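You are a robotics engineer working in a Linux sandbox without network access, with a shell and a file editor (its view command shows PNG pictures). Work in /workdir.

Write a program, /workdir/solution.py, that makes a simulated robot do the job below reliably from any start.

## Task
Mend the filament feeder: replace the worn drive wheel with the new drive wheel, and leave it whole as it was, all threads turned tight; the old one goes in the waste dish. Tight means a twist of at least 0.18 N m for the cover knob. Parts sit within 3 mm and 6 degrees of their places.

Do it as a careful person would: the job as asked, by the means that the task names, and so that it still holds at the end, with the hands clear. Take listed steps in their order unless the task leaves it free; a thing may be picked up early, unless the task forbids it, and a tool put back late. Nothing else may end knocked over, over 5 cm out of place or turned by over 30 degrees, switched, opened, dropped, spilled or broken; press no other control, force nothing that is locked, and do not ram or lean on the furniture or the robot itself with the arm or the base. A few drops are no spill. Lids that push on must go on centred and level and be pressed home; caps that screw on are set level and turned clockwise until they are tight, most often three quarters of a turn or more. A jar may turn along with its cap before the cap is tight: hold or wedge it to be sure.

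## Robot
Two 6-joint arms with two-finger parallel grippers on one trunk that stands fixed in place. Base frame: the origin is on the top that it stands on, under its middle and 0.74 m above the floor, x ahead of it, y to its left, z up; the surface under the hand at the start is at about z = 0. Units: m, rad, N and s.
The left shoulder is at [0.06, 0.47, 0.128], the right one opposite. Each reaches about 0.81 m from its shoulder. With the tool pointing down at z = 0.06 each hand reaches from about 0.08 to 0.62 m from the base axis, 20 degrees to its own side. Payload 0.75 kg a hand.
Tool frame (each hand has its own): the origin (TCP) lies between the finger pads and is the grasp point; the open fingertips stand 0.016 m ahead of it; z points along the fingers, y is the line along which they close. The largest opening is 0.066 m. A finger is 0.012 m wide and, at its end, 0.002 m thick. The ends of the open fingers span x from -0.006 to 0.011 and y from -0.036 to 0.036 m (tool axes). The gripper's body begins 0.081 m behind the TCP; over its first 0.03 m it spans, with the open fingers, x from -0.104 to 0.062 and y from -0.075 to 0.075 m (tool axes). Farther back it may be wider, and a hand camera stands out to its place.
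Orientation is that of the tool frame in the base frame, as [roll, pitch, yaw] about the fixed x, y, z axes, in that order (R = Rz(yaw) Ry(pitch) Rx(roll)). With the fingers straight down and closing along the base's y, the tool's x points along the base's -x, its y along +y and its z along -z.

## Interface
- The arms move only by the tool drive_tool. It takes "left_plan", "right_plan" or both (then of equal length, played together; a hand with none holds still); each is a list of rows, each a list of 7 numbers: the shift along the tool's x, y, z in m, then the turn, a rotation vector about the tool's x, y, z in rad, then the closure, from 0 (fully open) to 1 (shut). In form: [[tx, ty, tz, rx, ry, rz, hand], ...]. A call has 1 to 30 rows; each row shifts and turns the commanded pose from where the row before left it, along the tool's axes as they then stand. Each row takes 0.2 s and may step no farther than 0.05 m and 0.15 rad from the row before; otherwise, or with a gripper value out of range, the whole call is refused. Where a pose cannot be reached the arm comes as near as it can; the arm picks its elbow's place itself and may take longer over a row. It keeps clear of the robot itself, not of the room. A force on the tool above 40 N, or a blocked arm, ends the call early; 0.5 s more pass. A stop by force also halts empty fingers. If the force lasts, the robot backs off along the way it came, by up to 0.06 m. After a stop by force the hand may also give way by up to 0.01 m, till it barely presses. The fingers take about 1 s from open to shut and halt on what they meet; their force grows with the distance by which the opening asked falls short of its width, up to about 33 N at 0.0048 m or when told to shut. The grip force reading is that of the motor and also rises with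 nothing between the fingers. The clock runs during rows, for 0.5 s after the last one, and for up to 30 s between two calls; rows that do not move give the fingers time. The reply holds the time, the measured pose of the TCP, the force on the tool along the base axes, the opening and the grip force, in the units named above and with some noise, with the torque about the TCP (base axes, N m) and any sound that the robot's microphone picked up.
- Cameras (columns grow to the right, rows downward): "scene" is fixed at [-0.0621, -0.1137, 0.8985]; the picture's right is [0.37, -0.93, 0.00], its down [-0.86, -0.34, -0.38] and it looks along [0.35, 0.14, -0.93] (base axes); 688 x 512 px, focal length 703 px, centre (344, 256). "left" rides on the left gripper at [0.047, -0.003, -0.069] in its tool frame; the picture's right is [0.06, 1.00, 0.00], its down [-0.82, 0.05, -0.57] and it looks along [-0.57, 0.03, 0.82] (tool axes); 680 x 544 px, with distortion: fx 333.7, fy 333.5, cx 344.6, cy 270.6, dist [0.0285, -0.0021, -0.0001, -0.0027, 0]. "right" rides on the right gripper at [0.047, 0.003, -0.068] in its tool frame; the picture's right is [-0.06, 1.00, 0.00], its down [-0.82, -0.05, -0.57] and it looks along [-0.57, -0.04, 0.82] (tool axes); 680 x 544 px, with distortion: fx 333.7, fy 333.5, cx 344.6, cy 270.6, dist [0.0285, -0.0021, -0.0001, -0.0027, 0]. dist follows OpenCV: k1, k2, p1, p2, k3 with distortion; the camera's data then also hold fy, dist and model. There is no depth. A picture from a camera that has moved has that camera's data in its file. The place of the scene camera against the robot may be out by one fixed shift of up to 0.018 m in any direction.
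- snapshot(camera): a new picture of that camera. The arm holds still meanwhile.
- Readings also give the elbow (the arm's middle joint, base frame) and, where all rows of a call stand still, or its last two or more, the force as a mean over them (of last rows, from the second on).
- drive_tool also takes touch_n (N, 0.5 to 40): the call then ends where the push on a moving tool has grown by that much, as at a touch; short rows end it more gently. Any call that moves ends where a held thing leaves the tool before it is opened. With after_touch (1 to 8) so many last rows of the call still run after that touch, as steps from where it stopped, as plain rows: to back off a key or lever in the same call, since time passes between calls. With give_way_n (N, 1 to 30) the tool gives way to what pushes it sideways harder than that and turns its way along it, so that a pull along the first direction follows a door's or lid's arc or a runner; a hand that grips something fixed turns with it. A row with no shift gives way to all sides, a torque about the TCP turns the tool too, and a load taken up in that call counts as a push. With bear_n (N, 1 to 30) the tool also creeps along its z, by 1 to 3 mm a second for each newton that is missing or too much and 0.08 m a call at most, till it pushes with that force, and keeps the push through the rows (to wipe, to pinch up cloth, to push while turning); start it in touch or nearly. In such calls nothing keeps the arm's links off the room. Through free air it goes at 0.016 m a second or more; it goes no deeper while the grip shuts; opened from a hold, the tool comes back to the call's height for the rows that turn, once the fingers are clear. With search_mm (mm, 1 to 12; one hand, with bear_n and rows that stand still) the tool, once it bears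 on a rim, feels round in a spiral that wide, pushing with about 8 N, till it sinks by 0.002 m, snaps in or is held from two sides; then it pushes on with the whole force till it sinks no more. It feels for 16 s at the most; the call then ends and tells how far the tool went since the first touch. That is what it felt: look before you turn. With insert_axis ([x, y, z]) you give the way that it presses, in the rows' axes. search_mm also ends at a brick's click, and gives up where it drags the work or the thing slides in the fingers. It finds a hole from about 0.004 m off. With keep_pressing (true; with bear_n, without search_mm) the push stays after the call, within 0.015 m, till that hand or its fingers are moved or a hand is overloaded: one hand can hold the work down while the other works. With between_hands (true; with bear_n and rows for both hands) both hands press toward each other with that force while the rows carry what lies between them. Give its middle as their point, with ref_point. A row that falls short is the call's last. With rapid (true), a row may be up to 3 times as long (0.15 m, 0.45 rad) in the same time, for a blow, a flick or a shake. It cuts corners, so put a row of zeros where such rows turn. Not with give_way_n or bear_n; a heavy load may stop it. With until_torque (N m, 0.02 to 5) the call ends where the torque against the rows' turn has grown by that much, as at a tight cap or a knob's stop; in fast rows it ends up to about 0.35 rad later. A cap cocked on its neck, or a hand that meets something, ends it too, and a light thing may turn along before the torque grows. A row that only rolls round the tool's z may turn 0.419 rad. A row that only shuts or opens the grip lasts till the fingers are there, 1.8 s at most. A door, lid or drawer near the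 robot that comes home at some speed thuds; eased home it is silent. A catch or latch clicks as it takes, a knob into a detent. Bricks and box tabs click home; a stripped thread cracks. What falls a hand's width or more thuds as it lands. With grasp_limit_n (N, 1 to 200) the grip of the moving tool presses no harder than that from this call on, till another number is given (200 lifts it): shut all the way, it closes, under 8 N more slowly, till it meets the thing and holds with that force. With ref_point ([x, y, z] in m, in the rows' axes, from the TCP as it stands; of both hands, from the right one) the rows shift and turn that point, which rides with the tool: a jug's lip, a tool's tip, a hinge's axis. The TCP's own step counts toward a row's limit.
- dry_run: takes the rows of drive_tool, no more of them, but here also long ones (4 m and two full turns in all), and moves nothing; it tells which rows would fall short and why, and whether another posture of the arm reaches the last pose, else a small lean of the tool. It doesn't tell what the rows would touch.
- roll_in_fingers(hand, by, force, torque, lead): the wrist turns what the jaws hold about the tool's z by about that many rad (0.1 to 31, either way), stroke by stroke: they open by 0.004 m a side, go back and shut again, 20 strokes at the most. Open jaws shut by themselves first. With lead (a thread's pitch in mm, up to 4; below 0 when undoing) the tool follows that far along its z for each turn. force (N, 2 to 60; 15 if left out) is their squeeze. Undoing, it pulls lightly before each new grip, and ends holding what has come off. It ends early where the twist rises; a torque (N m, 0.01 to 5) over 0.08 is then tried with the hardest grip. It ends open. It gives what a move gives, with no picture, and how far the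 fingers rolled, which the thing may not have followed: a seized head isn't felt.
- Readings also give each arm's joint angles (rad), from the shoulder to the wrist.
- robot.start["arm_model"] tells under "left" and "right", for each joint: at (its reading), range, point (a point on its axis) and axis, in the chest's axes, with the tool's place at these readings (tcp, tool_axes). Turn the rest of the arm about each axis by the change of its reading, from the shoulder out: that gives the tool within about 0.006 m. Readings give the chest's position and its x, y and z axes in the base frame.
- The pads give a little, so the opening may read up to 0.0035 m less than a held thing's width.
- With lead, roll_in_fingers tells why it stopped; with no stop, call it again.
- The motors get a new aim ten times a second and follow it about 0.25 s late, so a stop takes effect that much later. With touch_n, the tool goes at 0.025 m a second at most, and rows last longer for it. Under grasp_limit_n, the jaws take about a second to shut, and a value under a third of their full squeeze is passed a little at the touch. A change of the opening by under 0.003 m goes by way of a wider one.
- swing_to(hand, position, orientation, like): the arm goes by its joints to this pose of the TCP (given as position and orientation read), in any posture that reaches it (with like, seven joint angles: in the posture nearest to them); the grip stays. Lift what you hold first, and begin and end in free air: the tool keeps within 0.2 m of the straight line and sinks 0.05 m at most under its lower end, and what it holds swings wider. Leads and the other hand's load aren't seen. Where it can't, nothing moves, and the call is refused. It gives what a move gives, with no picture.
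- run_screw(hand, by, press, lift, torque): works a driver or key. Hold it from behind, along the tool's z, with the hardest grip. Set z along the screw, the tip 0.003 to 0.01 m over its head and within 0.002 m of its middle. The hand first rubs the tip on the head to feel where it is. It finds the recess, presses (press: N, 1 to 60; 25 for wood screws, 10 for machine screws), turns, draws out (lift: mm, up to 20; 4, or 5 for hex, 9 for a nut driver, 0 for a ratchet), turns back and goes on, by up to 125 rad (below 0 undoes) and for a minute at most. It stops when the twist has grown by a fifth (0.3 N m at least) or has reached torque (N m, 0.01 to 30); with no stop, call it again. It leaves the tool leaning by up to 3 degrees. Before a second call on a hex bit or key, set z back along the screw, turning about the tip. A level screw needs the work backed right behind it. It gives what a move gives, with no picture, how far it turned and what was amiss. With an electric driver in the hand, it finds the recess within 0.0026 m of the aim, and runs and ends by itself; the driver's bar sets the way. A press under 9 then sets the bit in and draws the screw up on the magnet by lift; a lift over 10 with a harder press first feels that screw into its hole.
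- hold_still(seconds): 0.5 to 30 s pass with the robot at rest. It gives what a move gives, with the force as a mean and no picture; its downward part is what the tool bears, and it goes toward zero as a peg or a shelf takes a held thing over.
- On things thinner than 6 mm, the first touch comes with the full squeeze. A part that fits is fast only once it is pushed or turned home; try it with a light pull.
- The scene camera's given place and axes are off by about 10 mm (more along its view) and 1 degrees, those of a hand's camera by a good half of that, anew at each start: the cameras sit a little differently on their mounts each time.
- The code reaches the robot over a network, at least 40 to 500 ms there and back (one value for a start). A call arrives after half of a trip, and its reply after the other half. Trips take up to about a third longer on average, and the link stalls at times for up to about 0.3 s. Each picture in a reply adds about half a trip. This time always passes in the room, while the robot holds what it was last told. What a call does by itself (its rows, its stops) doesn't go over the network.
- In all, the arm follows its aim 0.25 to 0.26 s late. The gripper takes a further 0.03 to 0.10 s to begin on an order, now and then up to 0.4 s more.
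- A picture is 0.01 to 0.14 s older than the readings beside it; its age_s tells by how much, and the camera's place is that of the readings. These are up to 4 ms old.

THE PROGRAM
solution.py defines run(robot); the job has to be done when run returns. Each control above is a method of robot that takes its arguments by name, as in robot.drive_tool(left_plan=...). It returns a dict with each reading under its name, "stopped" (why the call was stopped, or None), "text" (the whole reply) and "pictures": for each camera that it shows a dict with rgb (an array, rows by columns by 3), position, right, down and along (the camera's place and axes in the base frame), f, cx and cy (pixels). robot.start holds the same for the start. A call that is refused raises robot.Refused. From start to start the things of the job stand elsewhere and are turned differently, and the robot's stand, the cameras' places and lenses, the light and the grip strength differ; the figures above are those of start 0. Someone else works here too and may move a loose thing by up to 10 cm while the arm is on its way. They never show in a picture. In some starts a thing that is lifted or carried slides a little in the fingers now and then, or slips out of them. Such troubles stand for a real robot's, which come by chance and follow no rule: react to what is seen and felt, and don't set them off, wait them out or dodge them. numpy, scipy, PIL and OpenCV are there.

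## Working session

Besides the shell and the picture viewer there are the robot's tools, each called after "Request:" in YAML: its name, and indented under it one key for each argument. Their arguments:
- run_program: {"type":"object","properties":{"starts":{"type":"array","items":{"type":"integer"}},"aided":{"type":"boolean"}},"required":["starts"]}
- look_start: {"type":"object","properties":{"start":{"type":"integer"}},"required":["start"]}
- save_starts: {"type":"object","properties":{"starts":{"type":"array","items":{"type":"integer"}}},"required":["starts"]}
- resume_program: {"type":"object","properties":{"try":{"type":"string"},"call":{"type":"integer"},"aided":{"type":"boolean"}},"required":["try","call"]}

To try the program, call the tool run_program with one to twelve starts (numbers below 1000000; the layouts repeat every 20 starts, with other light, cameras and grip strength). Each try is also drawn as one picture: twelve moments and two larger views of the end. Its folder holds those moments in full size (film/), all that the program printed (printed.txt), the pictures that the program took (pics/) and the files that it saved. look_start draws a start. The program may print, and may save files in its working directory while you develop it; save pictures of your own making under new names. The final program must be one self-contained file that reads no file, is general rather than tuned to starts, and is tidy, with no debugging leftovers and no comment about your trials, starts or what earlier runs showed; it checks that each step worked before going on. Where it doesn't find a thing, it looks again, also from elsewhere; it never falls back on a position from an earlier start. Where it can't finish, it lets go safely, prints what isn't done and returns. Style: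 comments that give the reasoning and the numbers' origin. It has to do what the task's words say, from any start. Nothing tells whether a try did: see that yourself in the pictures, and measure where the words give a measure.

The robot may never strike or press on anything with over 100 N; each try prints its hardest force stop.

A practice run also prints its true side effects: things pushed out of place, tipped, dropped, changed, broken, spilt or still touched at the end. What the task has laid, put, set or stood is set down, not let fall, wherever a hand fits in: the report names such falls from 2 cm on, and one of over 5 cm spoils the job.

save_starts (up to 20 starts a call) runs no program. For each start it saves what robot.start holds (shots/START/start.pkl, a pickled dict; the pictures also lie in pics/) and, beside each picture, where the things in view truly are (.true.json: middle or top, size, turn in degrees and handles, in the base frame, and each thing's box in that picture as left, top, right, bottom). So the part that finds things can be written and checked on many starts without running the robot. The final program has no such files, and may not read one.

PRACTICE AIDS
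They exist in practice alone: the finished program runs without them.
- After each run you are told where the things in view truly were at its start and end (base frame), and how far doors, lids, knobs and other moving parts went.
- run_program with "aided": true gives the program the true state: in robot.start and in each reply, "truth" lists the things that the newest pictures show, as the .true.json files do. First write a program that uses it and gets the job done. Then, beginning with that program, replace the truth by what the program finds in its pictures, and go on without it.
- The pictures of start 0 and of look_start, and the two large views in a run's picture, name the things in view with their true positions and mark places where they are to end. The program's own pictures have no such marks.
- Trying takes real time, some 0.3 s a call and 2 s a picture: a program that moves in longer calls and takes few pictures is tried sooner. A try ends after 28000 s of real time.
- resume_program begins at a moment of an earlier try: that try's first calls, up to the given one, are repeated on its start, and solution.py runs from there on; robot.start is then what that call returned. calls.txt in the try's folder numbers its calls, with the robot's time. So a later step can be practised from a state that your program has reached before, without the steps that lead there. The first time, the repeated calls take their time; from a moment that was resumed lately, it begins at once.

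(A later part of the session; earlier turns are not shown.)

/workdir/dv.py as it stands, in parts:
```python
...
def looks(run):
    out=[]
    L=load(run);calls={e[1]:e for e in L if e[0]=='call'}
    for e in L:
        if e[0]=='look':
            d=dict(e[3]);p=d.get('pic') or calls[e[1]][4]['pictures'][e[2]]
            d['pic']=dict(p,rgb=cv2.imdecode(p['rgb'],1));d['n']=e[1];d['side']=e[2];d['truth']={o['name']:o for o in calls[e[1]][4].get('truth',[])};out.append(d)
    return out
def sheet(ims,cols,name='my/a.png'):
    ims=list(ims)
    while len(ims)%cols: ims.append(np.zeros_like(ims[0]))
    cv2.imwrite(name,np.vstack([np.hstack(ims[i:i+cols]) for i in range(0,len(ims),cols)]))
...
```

```bash
cd /workdir && head -c 28000 src/d_job.py
```

```text
# ------------------------------------------------------------------ the job

TRAVEL = 0.15       # height of the TCP at which hand and load clear the feeder
REACH = 0.55        # level distance from the shoulder up to which a hand works well pointing down
THREAD = 0.006      # the knob runs off its thread this far above the cover
TWIST = 0.33        # N m: the 0.18 asked for, plus the wrist's friction and the reading's scatter
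LOBE = np.pi / 5    # the knob has ten lobes
SPARE = 0.013       # by how much the fingers open wider than a part
ALL_ROUND = np.radians(np.arange(0, 360, 12))
FEEDER, TABLE, HAND, WASTE = "on the feeder", "on the table", "in the hand", "in the waste dish"


def hand_boxes(opening):
    """Boxes round the fingers, the camera and the gripper's body: low and high corners in the tool's frame."""
    half = opening / 2
    return np.array([((-0.007, -half - 0.004, 0.008), (0.011, half + 0.004, TIP)),
                     ((-0.008, -half - 0.011, -0.012), (0.017, half + 0.011, 0.008)),
                     ((-0.016, -half - 0.026, -0.081), (0.030, half + 0.026, -0.012)),
                     ((0.025, -0.025, -0.13), (0.085, 0.025, -0.052)),
                     ((-0.115, -0.075, -0.3), (0.07, 0.075, -0.081))])


class Job:
    def __init__(self, robot):
        self.robot = robot
        self.arms = [Arm(robot, side) for side in ("left", "right")]
        self.arm = None         # the arm at work; the other one is parked
        self.held = None        # the part in its fingers
        self.in_hand = None     # that part's pose in the tool's frame
        self.scene_shift = np.zeros(3)
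        self.rise = 0.0         # height of the knob's foot over the cover
        self.tight = False

        wheel = dict(seat=(0, 0, 60.3), free=77, holes=[(0, 0)], pinch=(0, 0, 4), width=16.8,
                     turns=[0], headings=[90, -90])
        self.worn = Part("worn wheel", wheel_shape(9.0), (18, 18, 15), [ANY], FEEDER, **wheel)
        self.new = Part("new wheel", wheel_shape(8.7), (18, 18, 15), [YELLOW, ANY], TABLE, **wheel)
        self.cover = Part("cover", cover_shape(), (80, 52, 8), [TEAL], FEEDER, seat=(0, 0, 78), free=99.5,
                          holes=[STUD, PIN, (-PIN[0], PIN[1])], pinch=(0, -0.9, 1.5), width=51.6,
                          turns=[-4, 0, 4, 176, 180, 184], headings=[0, 180])
        self.knob = Part("knob", knob_shape(), (27, 27, 13), [YELLOW], FEEDER, seat=(*STUD, 86), free=99.5,
                         holes=[(0, 0)], pinch=(0, 0, 5.5), width=25.4,
                         turns=range(0, 36, 6), headings=range(0, 360, 12))
        self.parts = [self.worn, self.new, self.cover, self.knob]
        self.feeder = Thing("feeder", None, (108, 88, 100))
        self.waste = Thing("waste dish", dish_shape(22), (120, 100, 22), [RED])
        self.spares = Thing("spares dish", dish_shape(13), (120, 100, 13), [GREEN])
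        self.pole = Thing("pole", pole_shape(), (120, 120, 500))
        self.pole.pose = np.eye(4)
        self.bare_feeder = feeder_shape()
        self.put(self.new, TABLE)

    def put(self, part, place):
        """Note where a part is now, and what the feeder then looks like."""
        part.place, self.held = place, part if place == HAND else None
        self.feeder.shape = list(self.bare_feeder)
        if FEEDER in (self.worn.place, self.new.place):
            self.feeder.shape += wheel_shape(8.85, 60.3)
        if self.cover.place == FEEDER:
            self.feeder.shape += cover_shape(78)
        if self.knob.place == FEEDER:
            self.feeder.shape.append(cylinder(*STUD, (86, 105), 14.5, drawn=False))

    def lying(self, but=None):
        """The things known to stand on the table."""
        things = [self.pole, self.feeder, self.waste, self.spares]
        things += [part for part in self.parts if part.place in (TABLE, WASTE)]
        return [thing for thing in things if thing.pose is not None and thing is not but]

    # ---- keeping clear

    def clearance(self, poses, things, opening=OPENING):
        """The least distance between the hand, at any of these poses, and these things."""
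        points = np.vstack([apply(thing.pose, piece.edges[::5, :3]) for thing in things for piece in thing.shape])
        low, high = hand_boxes(opening).transpose(1, 0, 2)[:, :, None]
        local = [apply(inv(T), points) for T in poses]
        return min(np.maximum(low - P, P - high).max(2).min() for P in local)

    def best_heading(self, headings, poses, things, opening=OPENING):
        """The heading at which the hand's poses(heading) have room, with the wrist near its middle."""
        def merit(heading):
            wrist = max(abs(self.arm.wrist_at(T)) for T in poses(heading))
            return min(self.clearance(poses(heading), things, opening), 0.03) - 0.002 * wrist - (wrist > WRIST)

        return max(headings, key=merit)

    def travel(self, goal):
        """Rise to the travel height and go over to a pose's place, round the pole."""
        arm = self.arm
        if arm.pose[2, 3] < TRAVEL - 0.01:
            arm.move(shift(z=TRAVEL - arm.pose[2, 3]) @ arm.pose)
        route = [shift(z=max(0, TRAVEL - goal[2, 3])) @ goal]
        if self.clearance(arm.between(arm.pose, route[0]), [self.pole]) < 0.02:
            hub = (0.23, np.sign(arm.shoulder[1]) * 0.1, TRAVEL)
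            headings = [np.clip(arm.wrist_at(T), -2.5, 2.5) + arm.bearing(hub) - arm.bearing(T[:3, 3])
                        for T in (arm.pose, goal)]
            route = [hanging(hub, arm.bearing(hub) - np.clip(wrist, -WRIST, WRIST)) for wrist in headings] + route
        for T in route:
            arm.move(T, 0.035)

    def hover(self, place):
        """Go to above a place, or as near to it as the arm reaches."""
        def at(heading):
            return [hanging((*place[:2], TRAVEL), heading)]

        place = place * max(1, 0.13 / norm(place[:2]))
        place = self.arm.shoulder + (place - self.arm.shoulder) * min(1, REACH / self.arm.span(place))
        self.travel(at(self.best_heading(ALL_ROUND, at, [self.pole]))[0])

    def park(self):
        """Take the arm to its own side, out of the other's way and out of the scene picture."""
        side = np.sign(self.arm.shoulder[1])
        self.travel(hanging((0.3, side * 0.47, 0.16), -side * 0.8))

    def use(self, arm):
        if self.arm not in (arm, None):
            self.park()
        self.arm = arm

    def nearest_arm(self, place):
        return min(self.arms, key=lambda arm: arm.span(place))

    # ---- looking

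    def overview(self):
        """A scene picture, with the dishes' places brought up to date from it."""
        view = View(self.robot.snapshot(camera="scene")["pictures"]["scene"])
        view.pose = shift(*self.scene_shift) @ view.pose
        self.sight_dishes(view)
        return view

    def sight_dishes(self, view):
        for dish in (self.waste, self.spares):
            dish.pose = next(filter(self.at_hand, dish.candidates(view)), dish.pose)

    def at_hand(self, pose):
        place = pose[:3, 3]
        return place[0] > -0.05 and abs(place[1]) < 0.45 and norm(place) > 0.07 and self.nearest_arm(place).span(place) < 0.7

    def lookouts(self, near):
        """Pictures of the whole table: the scene camera's, then the hands' from all over, nearest first."""
        self.park()
        yield self.overview()
        spots = [np.array([x, y, 0]) for x in (0.17, 0.33) for y in (-0.27, -0.09, 0.09, 0.27)]
        for spot in sorted(spots, key=lambda spot: norm(spot - near)):
            if not self.held:
                self.use(self.nearest_arm(spot))
            self.hover(spot)
            view = self.look()
            self.sight_dishes(view)
            yield view

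    def calibrate(self):
        """Measure the hand camera's place with the pale table behind the dark fingers."""
        arm, side, fits = self.arm, np.sign(self.arm.shoulder[1]), []
        for heading in (1.1, 1.7, 0.5):
            self.travel(hanging((0.26, side * 0.47, TRAVEL), -side * heading))
            arm.move(shift(z=-0.04) @ arm.pose)
            fits.append(arm.find_mount())
            if fits[-1][1] > 0.85:
                break
        arm.mount, share = best_of(fits)
        print("mount", [fit[1] for fit in fits], arm.gap(arm.stated_mount, arm.mount) * 1000)
        if share < 0.5:
            raise Trouble(f"the {arm.side} camera does not show its fingers")

    def survey(self):
        for arm in self.arms:
            self.use(arm)
            self.calibrate()
        self.park()
        self.table = self.overview()
        self.feeder.pose = self.closed_feeder(self.table)
        if self.feeder.pose is None:
            self.seek_feeder()
        seen = self.feeder.pose[:3, 3]
        self.use(self.nearest_arm(seen))
        self.seek_feeder()
        # The scene camera is out by a fixed shift of a few centimetres at the most.
        if norm(self.feeder.pose[:3, 3] - seen) < 0.05:
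            self.scene_shift = self.feeder.pose[:3, 3] - seen
        self.table.pose = shift(*self.scene_shift) @ self.table.pose
        self.sight_dishes(self.table)
        self.new.pose = next(self.loose_candidates(self.new, self.table), None)
        print("scene shift", self.scene_shift)

    def closed_feeder(self, view):
        """The feeder's pose by the colours of its cover and knob, or None."""
        for cover in filter(self.at_hand, self.cover.candidates(view, 0.078)):
            for knob in self.knob.candidates(view, 0.086):
                x, y = apply(inv(cover), knob[:3, 3])[:2]
                if abs(x) < 0.01 and 0.01 < abs(y) < 0.03:
                    return cover @ standing((0, 0, 0), np.pi * (y > 0))
        return None

    def loose_candidates(self, part, view):
        """Places where a part may lie, leaving out what is known to be something else."""
        others = [other.pose[:3, 3] for other in self.parts if other is not part and other in self.lying()]
        view.block_out(apply(self.feeder.pose, corners_of(self.feeder.shape)))
        for pose in filter(self.at_hand, part.candidates(view)):
            if all(norm(pose[:2, 3] - other[:2]) > 0.02 for other in others):
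                yield pose

    def holds(self):
        return self.held is not None and self.arm.width > self.held.width - 0.004

    def check_hold(self):
        if not self.holds():
            raise Trouble(f"the {self.held.name} has left the fingers")

    def look(self):
        """A hand picture with the fingers and their load masked; the load is measured on the way."""
        arm = self.arm
        view = arm.look()
        if self.held:
            self.check_hold()
            self.sight_load(view)
            view.block_out(apply(arm.pose @ self.in_hand, corners_of(self.held.shape)))
        for side in (-1, 1):
            view.block_out(apply(arm.pose, finger_corners(arm.width, side)))
        return view

    def sight_load(self, view):
        """Measure the held part, which may have slid or swung between the pads."""
        tool, part, spread = self.arm.pose, self.held, [0.005] * 3 + [0.1] * 3
        fit = match(view, [tool @ self.in_hand], part.shape, 0.004, spread)
        if fit[1] < 0.75:
            slid = [tool @ shift(z=out) @ frame(turn([0, swing, 0])) @ shift(z=-TIP / 2) @ self.in_hand
                    for swing in np.radians(range(-30, 31, 10)) for out in TIP / 2 + np.array([-0.004, 0, 0.004])]
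            fit = best_of([fit, match(view, [T for pose in slid for T in turned(pose, part.turns)], part.shape, 0.006, spread)])
        print(f"  in hand {part.name} {fit[1]:.2f}", self.arm.gap(self.in_hand, inv(tool) @ fit[0]) * [1e3, 1e3, 1e3, 57, 57, 57])
        if fit[1] > 0.65:
            self.in_hand = inv(tool) @ fit[0]

    def sight(self, thing, view, span, turns=(0,)):
        """Measure a standing thing that is within `span` of its last place; tell whether it is there."""
        T, share = match(view, turned(thing.pose, turns), thing.shape, span, [0.02, 0.02, 0.006, 0.02, 0.02, 0.2])
        print(f"  sight {thing.name} {share:.2f}", self.arm.gap(thing.pose, T) * [1e3, 1e3, 1e3, 57, 57, 57])
        if share > 0.72:
            thing.pose = upright(T, thing.size[2])
        return share > 0.72

    def sight_feeder(self, view, span, level):
        """Measure the feeder. With `level`, it also tells by how much the arm's readings are out."""
        arm, feeder = self.arm, self.feeder
        level = level and self.held is not self.cover   # that hides too much of it
        guess = shift(z=-feeder.pose[2, 3]) @ feeder.pose
        spread = [0.02, 0.02, 0.02, 0.06, 0.06, 0.15] if level else [0.02, 0.02, 0.002, 0.003, 0.003, 0.1]
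        T, share = match(view, [guess], feeder.shape, 0.004, spread)
        print(f"  feeder {level} {share:.2f}", arm.gap(feeder.pose, T) * [1e3, 1e3, 1e3, 57, 57, 57])
        # A poor fit that has strayed from the guess may have caught on the wrong edges.
        if share < 0.65 or share < 0.85 and norm(arm.gap(guess, T) / ([0.003] * 3 + [0.03] * 3)) > 1:
            wider = match(view, turned(guess, np.radians(range(-20, 21, 4))), feeder.shape, span, spread)
            T, share = best_of([(T, share), wider])
            print(f"  feeder wide {share:.2f}", arm.gap(feeder.pose, T) * [1e3, 1e3, 1e3, 57, 57, 57])
        if share < 0.65:
            return False
        if level:
            T = inv(view.pose) @ T
            arm.level_by(T)
            view.pose = arm.camera
            T = view.pose @ T
        feeder.pose = upright(T, 0.085)
        return True

    def check_feeder(self, level=False):
        view = self.look()
        if not self.sight_feeder(view, 0.025, level):
            raise Trouble("the feeder is not where it was")
        return view

    def visit_feeder(self):
        self.hover(self.feeder.pose[:3, 3])
        return self.sight_feeder(self.look(), 0.055, True)

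    def seek_feeder(self):
        feeder = self.feeder
        if feeder.pose is not None and self.visit_feeder():
            return
        for view in self.lookouts((0.25, 0, 0) if feeder.pose is None else feeder.pose[:3, 3]):
            pose = self.closed_feeder(view)
            if pose is None and feeder.pose is not None:
                T, share = match(view, turned(feeder.pose, np.radians(range(-30, 31, 6))), feeder.shape, 0.12,
                                 [0.02, 0.02, 0.002, 0.003, 0.003, 0.1])
                pose = upright(T, 0) if share > 0.5 else None
            if pose is not None:
                feeder.pose = pose
                if self.visit_feeder():
                    return
        raise Trouble("the feeder was not found")

    def visit(self, part):
        """Look for a loose part from above its last place; tell whether it was found."""
        self.hover(part.pose[:3, 3])
        view, last = self.look(), part.pose
        self.sight_dishes(view)
        for part.pose in [*self.loose_candidates(part, view)][:3] + [last]:
            if self.sight(part, view, 0.008, part.turns):
                return True
        return False

    def seek(self, part):
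        if part.pose is not None and self.visit(part):
            return
        for view in self.lookouts((self.feeder if part.pose is None else part).pose[:3, 3]):
            for part.pose in [*self.loose_candidates(part, view)][:2]:
                self.use(self.nearest_arm(part.pose[:3, 3]))
                if self.visit(part):
                    return
        raise Trouble(f"the {part.name} was not found")

    def seated(self, part, view):
        """Measure a part that should be on its seat; tell whether it is."""
        seat = self.seat_of(part, self.rise * (part is self.knob))
        turns = part.turns if part is self.knob else [0]
        T, share = match(view, turned(seat, turns), part.shape, 0.004, [0.002, 0.002, 0.01, 0.03, 0.03, 0.3])
        T = inv(self.seat_of(part)) @ T
        print(f"  seated {part.name} {share:.2f}", T[:3, 3] * 1000, np.degrees(T[:2, 2]), np.degrees(yaw_of(T)).round(1))
        highest = 0.0035 + THREAD * (part is self.knob)
        if share < 0.6 or norm(T[:2, 3]) > 0.003 or T[2, 3] > highest or norm(T[:2, 2]) > 0.07:
            return False
        part.pose = self.seat_of(part, T[2, 3]) @ standing((0, 0, 0), yaw_of(T))
        return True

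    # ---- taking

    def seat_of(self, part, rise=0.0):
        return self.feeder.pose @ shift(*part.seat) @ shift(z=rise)

    def close_on(self, part, heading, measure):
        """Come down round a part, measuring it afresh at each height, and shut the fingers on it."""
        arm = self.arm

        def grasp(height):
            return hanging(apply(part.pose, part.grasp + [0, 0, height]), yaw_of(part.pose) + heading)

        self.travel(grasp(0))
        arm.grip(part.width + SPARE)
        for height in (0.04, 0.018, 0.006):
            arm.move(grasp(height))
            measure(height)
        arm.move(grasp(0))
        print("  grasp miss", arm.gap(grasp(0), arm.pose) * [1e3, 1e3, 1e3, 57, 57, 57])
        self.look()
        self.take_hold(part)

    def take_hold(self, part):
        arm = self.arm
        if abs(arm.grip(0) - part.width) > 0.003:
            raise Trouble(f"the fingers missed the {part.name}")
        print("  width", arm.width)
        self.in_hand = inv(arm.pose) @ part.pose
        self.in_hand[1, 3] -= apply(self.in_hand, part.grasp)[1]     # the fingers centre it
        self.put(part, HAND)

    def pull_off(self, part):
        """Draw the held part straight up off its pegs, watching that the feeder stays behind."""
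        arm = self.arm
        top, before = arm.pose, self.misplacement(part)[1]
        for rise in (0.004, 0.010, part.free - part.seat[2] + 0.008):
            arm.move(shift(z=rise) @ top, 0.004)
            print("  pulled", arm.gap(top, arm.pose) * 1000, arm.width, arm.reply[arm.side + "_force"])
            self.check_feeder()
            if rise > 0.008 and self.misplacement(part)[1] < before + 0.002:
                arm.move(top, 0.004)
                self.let_go(part, FEEDER)
                raise Trouble(f"the {part.name} does not come off")

    def take_off(self, part, arm):
        def measure(height):
            self.check_feeder(level=height > 0.01)
            part.pose = self.seat_of(part)

        self.use(arm)
        part.pose = self.seat_of(part)
        heading = self.heading_at_feeder(part)
        self.close_on(part, heading, measure)
        self.pull_off(part)
        part.arm_error = self.arm.error.copy()

    def heading_at_feeder(self, part):
        place, yaw = self.seat_of(part)[:3, 3] + part.grasp, yaw_of(self.feeder.pose)
        return self.best_heading(part.headings, lambda heading: [hanging(place, yaw + heading)], [self.pole])

    def pick_up(self, part, goal):
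        def measure(height):
            if not self.sight(part, self.look(), 0.025 if height > 0.02 else 0.006):
                raise Trouble(f"the {part.name} is not where it was")

        if part.pose is not None:
            self.use(self.carrier(part.pose[:3, 3], goal))
        self.seek(part)
        if self.arm.span(part.pose[:3, 3]) > REACH and self.arm is not self.nearest_arm(part.pose[:3, 3]):
            return      # it has turned up on the other arm's side
        headings = {self.cover: part.headings, self.knob: np.arange(10) * LOBE}.get(part, ALL_ROUND)
        if part is self.cover:
            headings = [self.heading_at_feeder(part)]
        place, yaw = apply(part.pose, part.grasp), yaw_of(part.pose)
        heading = self.best_heading(headings, lambda heading: [hanging(place, yaw + heading)],
                                    self.lying(but=part), part.width + SPARE)
        self.close_on(part, heading, measure)

    # ---- putting

    def holding(self, place, heading):
        """The tool's pose that has the held part upright with its foot at this place."""
        return standing(place, heading - heading_of(inv(self.in_hand))) @ inv(self.in_hand)

    def free_spot(self, part, arms):
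        """Bare table that these arms reach, with room for the part and for the hand."""
        spots = np.array([(x, y, 0) for x in np.arange(0.1, 0.4, 0.01) for y in np.arange(-0.34, 0.35, 0.01)])
        radius = norm(part.size[:2]) / 2
        spans = np.array([norm(spots[:, :2] - arm.shoulder[:2], axis=1) for arm in arms])
        room = np.min([thing.gap_to(spots) - radius for thing in self.lying(but=part)]
                      + [norm(spots - tall.pose[:3, 3], axis=1) - 0.11 for tall in (self.feeder, self.pole)], axis=0)
        # The scene picture shows the table's edge, and whatever else may lie about.
        _, saturation, brightness = tints(self.table)
        bare = (saturation < 0.2) & (brightness > 0.5) & (self.table.clear > 0)
        rim = spots[:, None] + ring(0, 0, 0, radius + 0.02, 16)
        share = bare[self.table.index(self.table.pixel(apply(inv(self.table.pose), rim)))].mean(1)
        merit = (np.minimum(room, 0.035) + 0.1 * share - (spans.max(0) > REACH - 0.005)
                 - 0.03 * np.abs(spans - 0.36).max(0) - 0.03 * norm(spots - self.feeder.pose[:3, 3], axis=1))
        print("  spot", spots[merit.argmax()], "room", room[merit.argmax()], "bare", share[merit.argmax()])
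        return spots[merit.argmax()]

    def set_down(self, part, spot, place):
        arm = self.arm
        heading = self.best_heading(ALL_ROUND, lambda heading: [self.holding(spot, heading)],
                                    self.lying(), part.width + SPARE)
        self.travel(self.holding(spot, heading))
        arm.move(self.holding(spot + [0, 0, 0.04], heading))
        view = self.look()
        if place == WASTE:
            self.sight(self.waste, view, 0.01)
        arm.move(self.holding(spot + [0, 0, 0.012], heading), 0.01)
        touched = arm.lower(0.03)
        print("  set down", touched, (arm.pose @ self.in_hand)[:3, 3])
        if not touched:
            raise Trouble(f"there was nothing under the {part.name}")
        self.let_go(part, TABLE)
        arm.move(shift(z=0.04) @ arm.pose)
        if not self.sight(part, self.look(), 0.01):
            raise Trouble(f"the {part.name} is not where it was set down")
        self.put(part, place)

    def let_go(self, part, place):
        arm = self.arm
        arm.ease()
        self.check_hold()
        foot = arm.pose @ self.in_hand
        part.pose = standing((*foot[:2, 3], 0), yaw_of(foot))
        arm.grip(part.width + SPARE)
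        self.put(part, place)

    def put_aside(self, part, arms):
        self.overview()
        self.set_down(part, self.free_spot(part, arms), TABLE)

    def discard(self, part):
        self.overview()
        if self.waste.pose is None:
            any(self.waste.pose is not None for _ in self.lookouts(self.feeder.pose[:3, 3]))
        if self.waste.pose is None:
            raise Trouble("the waste dish was not found")
        self.hover(self.waste.pose[:3, 3])
        self.sight_dishes(self.look())
        self.set_down(part, self.waste.pose[:3, 3] + [0, 0, 0.004], WASTE)

    def misplacement(self, part):
        """How far the held part's holes are from their pegs, and its foot above its seat."""
        T = inv(self.seat_of(part)) @ self.arm.pose @ self.in_hand
        print("  offset", T[:3, 3] * 1000, np.degrees(T[:2, 2]), np.degrees(yaw_of(T)).round(1))
        return norm((apply(T, part.holes) - part.holes)[:, :2], axis=1).max(), T[2, 3]

    def slip_on(self, part, heading, rest=0.0):
        """Bring the held part's holes over their pegs and lower it till it is `rest` above its seat."""
        arm, top = self.arm, part.free - part.seat[2]

        def over(gap):
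            spin = 0 if part is self.cover else heading - heading_of(inv(self.in_hand))
            return self.seat_of(part, top + gap) @ standing((0, 0, 0), spin) @ inv(self.in_hand)

        def measure(level=False):
            self.check_feeder(level)
            return self.misplacement(part)

        if part is self.cover:
            arm.error = part.arm_error.copy()
        self.travel(over(0.03))
        for _ in range(3):
            for gap in (0.03, 0.018, 0.01):
                arm.move(over(gap), 0.012)
                measure(level=gap > 0.015)
            for gap in (0.006, 0.005, 0.004, 0.004):
                arm.move(over(gap), least=LEAST_FINE_STEP)
                aside, height = measure()
                if aside < 0.001:       # the pegs' tapers guide it in from there
                    break
            arm.lower(height + 0.004)
            aside, height = measure()
            if height > top - 0.004:
                arm.feel_for_peg()
                aside, height = measure()
            if height < rest + 0.004 and aside < 0.0025:
                return height
            arm.move(shift(z=top + 0.01 - height) @ arm.pose, 0.006)
        raise Trouble(f"the {part.name} would not go on")

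    def fit(self, part):
        arm = self.arm
        self.slip_on(part, self.heading_at_feeder(part))
        self.let_go(part, FEEDER)
        arm.move(shift(z=0.025) @ arm.pose, 0.01)
        if not self.seated(part, self.check_feeder()):
            raise Trouble(f"the {part.name} is not on its seat")

    # ---- the knob

    def plan_stroke(self):
        """The headings, against the feeder, between which the wrist works the knob: half a turn where there is room."""
        def sweep(first):
            return [self.over_knob(first + LOBE * k) for k in np.arange(-0.5, lobes + 0.6, 0.5)]

        for lobes in (5, 4, 3):
            first = self.best_heading(ALL_ROUND, sweep, [self.pole])
            if self.clearance(sweep(first), [self.pole]) > 0.008 and max(map(abs, map(self.arm.wrist_at, sweep(first)))) < WRIST:
                break
        return first, first + LOBE * lobes

    def measure_knob(self, level=False):
        """Measure the feeder, and how far the knob stands above the cover."""
        if not self.seated(self.knob, self.check_feeder(level)):
            raise Trouble("the knob is not on its stud")
        self.rise = self.knob.pose[2, 3] - self.seat_of(self.knob)[2, 3]

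    def over_knob(self, heading, height=0.0):
        place = self.seat_of(self.knob, self.rise + height)[:3, 3] + self.knob.grasp
        return hanging(place, yaw_of(self.feeder.pose) + heading)

    def reach_knob(self, heading):
        self.travel(self.over_knob(heading))
        self.arm.grip(self.knob.width + SPARE)
        for height in (0.03, 0.014, 0.005, 0):
            self.arm.move(self.over_knob(heading, height))
            self.measure_knob(level=height > 0.01)

    def grip_knob(self):
        """Shut the fingers with each pad across two lobes: so the grip is firmest and turns nothing by itself."""
        arm, knob = self.arm, self.knob
        askew = (heading_of(arm.pose) - yaw_of(knob.pose) + LOBE / 2) % LOBE - LOBE / 2
        goal = hanging(knob.pose[:3, 3] + knob.grasp, heading_of(arm.pose) - askew)
        arm.settle(goal)
        print("  centred", arm.gap(goal, arm.pose) * [1e3, 1e3, 1e3, 57, 57, 57])
        if abs(arm.grip(0) - knob.width) > 0.003:
            raise Trouble("the fingers missed the knob")

    def regrip_knob(self, heading):
        """Open, turn the wrist back to this heading, and tell how far the knob has risen since the last look."""
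        arm, before = self.arm, self.rise
        arm.grip(self.knob.width + SPARE)
        if lobes := round((arm.wrist_at(self.over_knob(heading)) - arm.wrist_at(arm.pose)) / LOBE):
            arm.roll(lobes * LOBE)
        self.measure_knob()
        return self.rise - before

    def unscrew(self):
        """Undo the knob till a full turn raises it no more, and lift it off."""
        (first, last), rises = self.plan_stroke(), []
        full_turn = int(np.ceil(1.9 * np.pi / (last - first)))
        self.reach_knob(first)
        while len(rises) < full_turn or self.rise < THREAD - 0.001 or sum(rises[-full_turn:]) > 0.0004:
```

```bash
cd /workdir && tail -c +27700 src/d_job.py; cat src/z_dev.py; cat drop_test.py; cat dv.py
```

```text
full turn raises it no more, and lift it off."""
        (first, last), rises = self.plan_stroke(), []
        full_turn = int(np.ceil(1.9 * np.pi / (last - first)))
        self.reach_knob(first)
        while len(rises) < full_turn or self.rise < THREAD - 0.001 or sum(rises[-full_turn:]) > 0.0004:
            if len(rises) > 12 * full_turn:
                raise Trouble("the knob does not come off its thread")
            self.grip_knob()
            self.arm.roll(first - last)
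            rises.append(self.regrip_knob(first))
        self.grip_knob()
        self.take_hold(self.knob)
        self.pull_off(self.knob)

    def start_knob(self):
        first, last = self.plan_stroke()
        self.rise = self.slip_on(self.knob, last, THREAD)
        self.arm.roll(last - first, until_torque=0.15)
        self.let_go(self.knob, FEEDER)
        self.regrip_knob(last)
        self.screw(first, last)

    def screw(self, first, last):
        """Run the knob down, slowly near the cover. If it doesn't run, it comes off for a new start."""
        rises = []
        while len(rises) < 5 or sum(rises[-5:]) < -0.0006:
            self.grip_knob()
            free = self.arm.roll(last - first, 0.4 if self.rise > 0.0009 else 0.11, until_torque=0.1)
            rises.append(self.regrip_knob(last))
            if not free and self.rise < 0.001:
                return self.tighten(last)
        self.unscrew()

    def tighten(self, heading):
        """Twist the knob till, in a fresh grip, it stands the full twist and hardly turns."""
        arm, knob = self.arm, self.knob
        for _ in range(8):
            before = inv(self.feeder.pose) @ knob.pose
            self.grip_knob()
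            # Aiming 8 mm lower presses with some 12 N, which keeps the feeder from turning along.
            arm.move(shift(z=-0.008) @ arm.pose, touching=True)
            print("  pressed", arm.reply[arm.side + "_force"], arm.twist, arm.width)
            q = arm.q[5]
            reached = not arm.roll(0.3, 0.025, until_torque=TWIST) or arm.twist > TWIST
            print("  final", reached, np.degrees(arm.q[5] - q).round(1), arm.twist, arm.reply[arm.side + "_force"])
            arm.ease()
            self.regrip_knob(heading)
            gained = (yaw_of(before) - yaw_of(inv(self.feeder.pose) @ knob.pose) + 0.15) % LOBE - 0.15
            print("  turned", np.degrees(gained).round(1))
            if reached and gained < 0.06:
                self.tight = True
                return
        raise Trouble("the knob does not get tight")

    # ---- the order of work

    def due(self):
        """The part to be dealt with next, or None when the job is done."""
        if self.new.place != FEEDER:
            order = [part for part in (self.knob, self.cover, self.worn) if part.place == FEEDER]
            return self.held or (order + [self.new if self.worn.place == WASTE else self.worn])[0]
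        return self.cover if self.cover.place != FEEDER else None if self.tight else self.knob

    def carrier(self, start, goal):
        """The arm for a way: one that reaches both ends, else the one that reaches the first."""
        arms = [arm for arm in self.arms if max(arm.span(start), arm.span(goal)) < REACH]
        return min(arms, key=lambda arm: arm.span(goal)) if arms else self.nearest_arm(start)

    def advance(self, part):
        """Take a part one step farther."""
        goal = (self.waste if part is self.worn and self.waste.pose is not None else self.feeder).pose[:3, 3]
        going_on = part is self.new or self.new.place == FEEDER
        if part.place == TABLE:
            self.pick_up(part, goal)
        elif part.place == FEEDER and part is self.knob:
            self.use(self.nearest_arm(goal))
            if going_on:
                first, last = self.plan_stroke()
                self.reach_knob(last)
                self.screw(first, last)
            else:
                self.unscrew()
        elif part.place == FEEDER:
            self.take_off(part, self.carrier(self.feeder.pose[:3, 3], goal))
        elif self.arm.span(goal) > REACH and self.arm is not self.nearest_arm(goal):
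            self.put_aside(part, self.arms)     # the other arm takes it on from there
        elif part is self.worn:
            self.discard(part)
        elif not going_on:
            self.put_aside(part, [self.arm])
        elif part is self.knob:
            self.start_knob()
        else:
            self.fit(part)

    def recover(self, part):
        """Get clear after a step with this part has failed, and find out how things stand."""
        arm = self.arm
        if self.held and not self.holds():
            foot = arm.pose @ self.in_hand
            part.pose = standing((*foot[:2, 3], 0), yaw_of(foot))
            self.put(part, TABLE)
            self.rise = THREAD
        if not self.held:
            arm.ease()
            arm.grip(arm.width + SPARE if arm.width > 0.005 else OPENING)
        if part.place == TABLE and part.pose is not None and self.feeder.gap_to(part.pose[:3, 3]) == 0:
            self.hover(self.feeder.pose[:3, 3])
            if self.seated(part, self.look()):
                self.put(part, FEEDER)
        if part.place != TABLE:
            self.seek_feeder()

    def mend(self):
        self.survey()
        troubles = 0
        while (part := self.due()) and troubles < 6:
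            try:
                self.advance(part)
            except Trouble as trouble:
                print("TROUBLE", trouble)
                troubles += 1
                self.recover(part)
        self.park()


def run(robot):
    Job(robot).mend()


import pickle as _pk, os as _os, time as _time, copy as _copy
_run=run
def _pack(out):
    o=dict(out)
    if o.get('pictures'): o['pictures']={k:dict(p,rgb=cv2.imencode('.png',p['rgb'])[1]) for k,p in o['pictures'].items()}
    return o
def _unpack(out):
    o=dict(out)
    if o.get('pictures'): o['pictures']={k:dict(p,rgb=cv2.imdecode(p['rgb'],1)) for k,p in o['pictures'].items()}
    return o
_THINGS=('worn','new','cover','knob','feeder','waste','spares')
def _state(j):
    plain=lambda o,skip=():{k:_copy.deepcopy(v) for k,v in vars(o).items() if k not in skip and isinstance(v,(np.ndarray,float,int,str,bool,np.generic,type(None)))}
    return dict(arms=[plain(a) for a in j.arms],things={n:{k:v for k,v in plain(getattr(j,n)).items() if k in('pose','place','arm_error','tilted')} for n in _THINGS},
                job=plain(j,('arm','held')),arm=j.arms.index(j.arm) if j.arm else None,table=dict(plain(j.table),img=j.table.img.astype(np.uint8)))
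def _restore(j,st):
    for a,d in zip(j.arms,st['arms']): vars(a).update(d)
    for n,d in st['things'].items(): vars(getattr(j,n)).update(d)
    vars(j).update(st['job']);j.arm=None if st['arm'] is None else j.arms[st['arm']]
    j.table=View.__new__(View);vars(j.table).update(st['table']);j.table.img=j.table.img.astype(np.float32)
    p=([p for p in j.parts if p.place==HAND]+[j.new])[0];j.put(p,p.place)
class _Spy:
    def __init__(s,r):
        s.r=r;s.Refused=r.Refused;s.n=0;s.start=r.start
        if REPLAY:
            s.start=_unpack(_pk.load(open('/workdir/runs/%s/states.pkl'%REPLAY[0],'rb'))['start']);s.n=_N[0]=REPLAY[1]
        _LOG.append(('start',_pack(s.start)));_STATES['start']=_LOG[0][1]
    def __getattr__(s,k):
        def f(**kw):
            s.n+=1;_N[0]=s.n
            out=getattr(s.r,k)(**kw);_LOG.append(('call',s.n,k,kw,_pack(out)))
            for ln in out.get('text','').split('\n'):
                if ln and not ln.startswith(('left_','right_','time_s','chest','left joints','right joints')) and k!='snapshot': print('   >',ln[:300])
            return out
        return f
_LOG=[];_N=[0];_STATES={}
_look=Arm.look
def _l(self):
    v=_look(self)
    _LOG.append(('look',_N[0],self.side,dict(pose=self.pose,mount=self.mount,reading=self.reading,width=self.width)))
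    return v
Arm.look=_l
_advance=Job.advance
def _a(self,part):
    _STATES[_N[0]]=_state(self);print("STEP",part.name,part.place)
    return _advance(self,part)
Job.advance=_a
_survey=Job.survey
def _s(self):
    if not REPLAY: return _survey(self)
    _restore(self,_pk.load(open('/workdir/runs/%s/states.pkl'%REPLAY[0],'rb'))[REPLAY[1]])
    for a in self.arms:
        if a.side+'_position' in self.robot.r.start: a.note(self.robot.r.start)
    if 'TEST' in globals(): TEST(self);raise SystemExit
Job.survey=_s
_print=print
def print(*a,**k): _print('[%d]'%_N[0],*a,**k)
def run(robot):
    np.set_printoptions(precision=2, suppress=True, linewidth=160)
    try: _run(_Spy(robot))
    finally: _pk.dump(_LOG,open('log.pkl','wb'));_pk.dump(_STATES,open('states.pkl','wb'))

def TEST(self):
    import os
    arm=self.arm;part=self.held;rng=np.random.default_rng(int.from_bytes(os.urandom(4),'big'))
    off=rng.normal(size=2);off*=rng.uniform(0.0012,0.005)/norm(off);up=rng.uniform(0,0.03)
    arm.move(shift(*off,up)@arm.pose);self.check_feeder();self.misplacement(part)
    arm.grip(part.width+0.005);self.put(part,TABLE);arm.grip(part.width+SPARE)
    self.hover(self.feeder.pose[:3,3]);self.look()
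    for k in (1,-1):
        self.travel(hanging((*self.feeder.pose[:2,3],TRAVEL),arm.bearing(self.feeder.pose[:3,3])+k*1.3));self.look()
    self.park();r=self.robot.snapshot(camera='scene')
    print('==',[(t['centre'],t['foot_top_z']) for t in r['truth'] if part.name.split()[0] in t['name'] and (part is not self.cover or 'knob' not in t['name'])])
import pickle,cv2,numpy as np,sys,glob
np.set_printoptions(precision=4, suppress=True, linewidth=170)
def load(run): return pickle.load(open(f'runs/{run}/log.pkl','rb'))
def looks(run):
    out=[]
    L=load(run);calls={e[1]:e for e in L if e[0]=='call'}
    for e in L:
        if e[0]=='look':
            d=dict(e[3]);p=d.get('pic') or calls[e[1]][4]['pictures'][e[2]]
            d['pic']=dict(p,rgb=cv2.imdecode(p['rgb'],1));d['n']=e[1];d['side']=e[2];d['truth']={o['name']:o for o in calls[e[1]][4].get('truth',[])};out.append(d)
    return out
def sheet(ims,cols,name='my/a.png'):
    ims=list(ims)
    while len(ims)%cols: ims.append(np.zeros_like(ims[0]))
    cv2.imwrite(name,np.vstack([np.hstack(ims[i:i+cols]) for i in range(0,len(ims),cols)]))
def show(run,ns=None,box=(140,0,540,400),k=1.0,cols=4):
    ims=[]
    for d in looks(run):
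        if (ns is None or d['n'] in ns) and d['side']!='scene':
            im=d['pic']['rgb'][box[1]:box[3],box[0]:box[2],::-1];im=cv2.resize(im,None,fx=k,fy=k,interpolation=cv2.INTER_CUBIC if k>1 else cv2.INTER_AREA)
            cv2.putText(im,str(d['n']),(4,18),0,.6,(0,0,255),2);ims.append(im)
    sheet(ims,cols)
```

```bash
cd /workdir && cat tm.py; cat mock.py; cat ed.py; ls runs; ls runs/021_start118 runs/021_start118/pics
```

```text
import sys,mock,numpy as np,traceback
np.set_printoptions(precision=4,suppress=True,linewidth=160)
for st in map(int,[a for a in sys.argv[1:] if a.isdigit()]):
    ns={} if '-v' in sys.argv else {'print':lambda *a,**k:None}
    exec(compile(''.join(open('src/'+f).read() for f in('a_base.py','b_arm.py','c_things.py','d_job.py')),'solution.py','exec'),ns)
    m=mock.Mock(st,ns)
    for a in sys.argv[1:]:
        if '=' in a:exec(a,dict(ns,E=m.events))
    try:ns['run'](m)
    except Exception:traceback.print_exc()
    F=np.linalg.inv(m.W['feeder']);J=ns['Job'](m)
    print(st,'calls',m.n,'time %.0f'%m.t,'turns %.1f'%m.turns,{k:((F@m.W[k])[:3,3]*1000).round().tolist() for k in('new','cover','knob')},'worn',((np.linalg.inv(m.W['waste'])@m.W['worn'])[:3,3]*1000).round(),'pole %.3f'%J.clearance([t[2] for t in m.trace[::2]],[J.pole]),m.warn[:3],flush=True)
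    if '-p' in sys.argv:
        c=[(J.clearance([t[2]],[J.pole]),t) for t in m.trace]
        last=None
        for v,t in c:
            if v<0.015 and t[0]!=last: last=t[0];print('   call',t[0],t[1],'%.3f'%min(a for a,b in c if b[0]==t[0]),t[2][:3,3],np.degrees(ns['heading_of'](t[2])).round())
"""Toy stand-in for the robot: dead bands, limits, stub perception, grasp/contact/thread book-keeping."""
import pickle,json,glob,numpy as np
class Mock:
    class Refused(Exception): pass
    def __init__(s,start,ns):
        s.ns=ns;globals().update({k:v for k,v in ns.items() if not k.startswith('__') and k!='print'})
        s.start=pickle.load(open(f'/workdir/shots/{start}/start.pkl','rb'))
        T={o['name']:o for o in json.load(open(glob.glob(f'/workdir/shots/{start}/pics/*scene*.true.json')[0]))['things']}
        P=lambda n:standing((*T[n]['centre'][:2],T[n]['foot_top_z'][0]),np.radians(T[n]['yaw']))
        F=P('filament feeder')
        s.W=dict(feeder=F,worn=F@shift(z=.0603),new=P('new drive wheel'),cover=F@shift(z=.078),knob=F@shift(0,-.0204,.086),waste=P('waste dish'),spares=P('spares dish'))
        s.G=dict(worn=(.02,.0175,.0603),new=(.02,.0175,.0603),cover=(.0175,.0516,.078),knob=(.0215,.0254,.086))
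        s.k={side:Arm(s,side) for side in('left','right')}
        s.q={k:a.q.copy() for k,a in s.k.items()};s.c={k:a.q.copy() for k,a in s.k.items()}
        s.T={k:a.reading.copy() for k,a in s.k.items()};s.w={k:.066 for k in s.k};s.t=0;s.n=0;s.trace=[]
        s.rng=np.random.default_rng(start);s.hold={};s.turns=6.;s.cam=None;s.events={};s.warn=[]
        v0=View.__init__
        def vi(v,p):v0(v,p);v.cam=s.cam
        View.__init__=vi
        ns['match']=s.match;ns['patches']=s.patches;Arm.find_mount=lambda a:(a.stated_mount,1.)
    def tool(s,k):return s.k[k].forward(s.q[k])[0]
    def match(s,view,Ts,shape,span,spread):
        return best_of(s.match1(view,T,shape,span) for T in Ts[:12])
    def match1(s,view,T,shape,span):
        C=view.cam;T0=T;T=inv(view.pose)@T;G=C@T;kind={'waste':len(shape)==1,'feeder':len(shape)>10,'cover':len(shape)==5,'knob':len(shape)==4,'worn':len(shape)==2,'new':len(shape)==2}
        for n in kind:
            if kind[n] and norm(s.W[n][:2,3]-G[:2,3])<span*1.4+.006 and abs(s.W[n][2,3]-G[2,3])<.015 and s.W[n][2,:3]@G[2,:3]>.9:
                W=s.W[n].copy()
                if n=='waste' and (inv(W)@G)[0,0]<0:W=W@standing((0,0,0),np.pi)
                if n in('worn','new'):W=W@standing((0,0,0),yaw_of(inv(W)@G))
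                return view.pose@inv(C)@W@twist(s.rng.normal(size=6)*[1e-4,1e-4,2e-4,2e-3,2e-3,2e-3]),.9
        return T0,.3
    def patches(s,view,hue,z):
        camera=view.pose;cam=view.cam
        L={RED:[('waste',.121,.101)],GREEN:[('spares',.121,.101)],TEAL:[('cover',.082,.053)],YELLOW:[('knob',.028,.026),('new',.02,.018)],ANY:[('worn',.02,.018),('new',.02,.018)]}[hue]
        out=[]
        for n,a,b in L:
            p=apply(inv(cam),s.W[n][:3,3])
            if p[2]>0 and np.all(np.abs(view.pixel(p)-view.centre)<view.centre) and view.clear[view.index(view.pixel(p))] or n in('cover','knob') and cam[2,3]>.5:
                q=apply(camera,p);out.append((standing((*q[:2]+s.rng.normal(size=2)*.001,0),yaw_of(s.W[n])+np.pi*s.rng.integers(2)),a,b))
        return out
    def reply(s,stopped=None):
        o=dict(stopped=stopped,text='',time_s=s.t)
        for k,a in s.k.items():
            T=s.tool(k);o[k+'_position']=T[:3,3].round(4).tolist();o[k+'_orientation']=Rotation.from_matrix(T[:3,:3]).as_euler('xyz').round(3).tolist()
            o[k+'_joint angles']=np.insert(s.q[k],2,0).tolist();o[k+'_gripper_width']=s.w[k];o[k+'_torque']=[0,0,0];o[k+'_force']=[0,0,0];o[k+'_grasp_force']=0
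        return o
    def floor(s,n,p):
        l=apply(inv(s.W['feeder']),p)-([0,-.0204,0] if n=='knob' else 0)
        if norm(l[:2])<.002:return s.G[n][2]+(max(0,6-s.turns)*.001 if n=='knob' else 0)
        if norm(l[:2])<.012:return .077 if n in('new','worn') else .0995
        for d,z in(('waste',.004),('spares',.006)):
            if np.all(np.abs(apply(inv(s.W[d]),p)[:2])<[.06,.05]):return z
        return 0
    def drive_tool(s,left_plan=None,right_plan=None,**kw):
        s.n+=1;n=0;stop=None
        for k,rows in(('left',left_plan),('right',right_plan)):
            if rows is None: continue
            a=s.k[k];assert 1<=len(rows)<=30;n=len(rows)
            lim=np.array(s.start['arm_model'][k]['range'])[JOINTS]
            for r in rows:
                r=np.array(r,float);assert np.linalg.norm(r[:3])<=.05 and 0<=r[6]<=1
                assert np.linalg.norm(r[3:6])<=(.419 if not r[:5].any() else .15),r
                s.T[k]=s.T[k]@twist(r[:6]);s.c[k]=a.inverse(s.T[k],s.c[k])
                if np.any(s.c[k]<lim[:,0]) or np.any(s.c[k]>lim[:,1]): s.warn.append(('joint limit',s.n,k,s.c[k].round(2)))
                band=DEAD_BAND*(1+.04*s.rng.normal(size=6))
                s.q[k]=np.clip(s.q[k],s.c[k]-band,s.c[k]+band);T=s.tool(k);want=.066*(1-r[6])
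                if k in s.hold and want>s.w[k]:
                    m,H=s.hold.pop(k);f=s.floor(m,s.W[m][:3,3])
                    if s.W[m][2,3]>f+.002:s.warn.append(('fell',s.n,m,s.W[m][2,3]-f))
                    s.W[m]=standing((*s.W[m][:2,3],f),yaw_of(s.W[m]))
                if k not in s.hold:
                    s.w[k]=want
                    for m,(h,w,_) in s.G.items():
                        if want<w and norm(apply(s.W[m],(0,0,h))-T[:3,3])<.005:s.hold[k]=(m,inv(T)@s.W[m]);s.w[k]=w
                else:
                    m,H=s.hold[k];p=(T@H)[:3,3];f=s.floor(m,p)
                    if m=='knob' and .085<f<.093 and (s.turns>0 or (p[2]<f+.001 and r[5]>.1 and not r[:5].any())):
                        s.turns=max(0,s.turns+r[5]/2/np.pi)
                        if s.turns>6:
                            s.turns=6
                            if 'until_torque' in kw and r[5]>0:stop='torque'
                        if s.turns>0 and p[2]>f+.003:s.warn.append(('feeder lifted by the knob',s.n))
                        s.W[m]=standing(apply(s.W['feeder'],(0,-.0204,s.floor(m,p))),yaw_of(T@H))
                        if r[5]:s.hold[k]=(m,inv(T)@s.W[m])
                    else:
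                        if p[2]<f and s.W[m][2,3]>f-.003:s.q[k]=a.inverse(shift(z=f-p[2])@T,s.q[k])
                        s.W[m]=s.tool(k)@H
                    e=s.events.get(('slip',m))
                    if e and p[2]>.1 and f==0:
                        del s.events['slip',m];s.hold.pop(k);s.w[k]=0;s.W[m]=e(s.W[m]);stop='it left the tool'
                s.trace.append((s.n,k,s.tool(k),s.w[k]))
                if stop:s.T[k]=s.tool(k);s.c[k]=s.q[k].copy();break
            for key in list(s.events):
                if key[0]=='move' and key[1] not in [h[0] for h in s.hold.values()] and s.W[key[1]][2,3]<.01 and .1<s.tool(k)[2,3] and norm(s.tool(k)[:2,3]-s.W[key[1]][:2,3])<.03:
                    D=s.events.pop(key)
                    for m in([key[1]]+[m for m in s.G if s.W[m][2,3]>.05 and key[1]=='feeder']):s.W[m]=shift(*D)@s.W[m]
        s.t+=.2*n+.8
        return s.reply(stop)
    def snapshot(s,camera):
        s.n+=1;s.t+=.4;p=s.start['pictures'][camera]
        s.cam=s.tool(camera)@s.k[camera].stated_mount if camera!='scene' else shift(.01,-.012)@View(p).pose
        return dict(pictures={camera:p},text='')
class Ed:
    def __init__(s,p):s.p='/workdir/src/'+p;s.s=open(s.p).read()
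    def sub(s,a,b,n=1):
        assert s.s.count(a)>=1,a
        assert n!=1 or s.s.count(a)==1,('ambiguous',a)
        s.s=s.s.replace(a,b);return s
    def cut(s,a,b,new):
        i=s.s.index(a);j=s.s.index(b,i) if b else len(s.s);s.s=s.s[:i]+new+s.s[j:];return s
    def save(s):open(s.p,'w').write(s.s)
002_start0
003_start0
003_start1
004_start0
004_start1
005_start19
005_start6
006_start2
006_start4
006_start5
007_start2
008_start1
009_start1
010_start0
011_start0
012_start1
012_start2
013_start0
013_start10
013_start2
013_start5
014_start5
015_start5
016_start0
017_start0
018_start0
019_start0
020_start103
020_start107
020_start108
020_start111
020_start113
020_start118
021_start118
022_start118
023_start118
024_start118
025_start118
026_start118
runs/021_start118:
calls.txt
film
film.png
log.pkl
pics
printed.txt
solution.py
states.pkl

runs/021_start118/pics:
212_right.json
212_right.png
214_right.json
214_right.png
220_right.json
220_right.png
222_right.json
222_right.png
224_right.json
224_right.png
227_scene.json
227_scene.png
```

```bash
cd /workdir && for r in 021 022 023 024 025 026; do grep '==' runs/${r}_start118/printed.txt; done; python3 - <<'E'
from dv import *
ims=[]
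for r in ('021','022','024','025','026'):
    L=looks(r+'_start118')[-3:]
    for d in L:
        im=d['pic']['rgb'][60:360,190:500,::-1];im=cv2.resize(im,None,fx=1.3,fy=1.3,interpolation=cv2.INTER_CUBIC);cv2.putText(im,r+' '+str(d['n']),(4,18),0,.6,(0,0,255),2);ims.append(im)
sheet(ims,5)
E
```

```text
[193] == [([0.314, -0.026, 0.069], [0.059, 0.079])]
[193] == [([0.312, -0.013, 0.08], [0.069, 0.091])]
[193] == [([0.282, -0.007, 0.068], [0.06, 0.075])]
[193] == [([0.287, -0.003, 0.069], [0.058, 0.08])]
[193] == [([0.34, -0.027, 0.069], [0.058, 0.081])]
[193] == [([0.333, -0.022, 0.069], [0.06, 0.078])]
```

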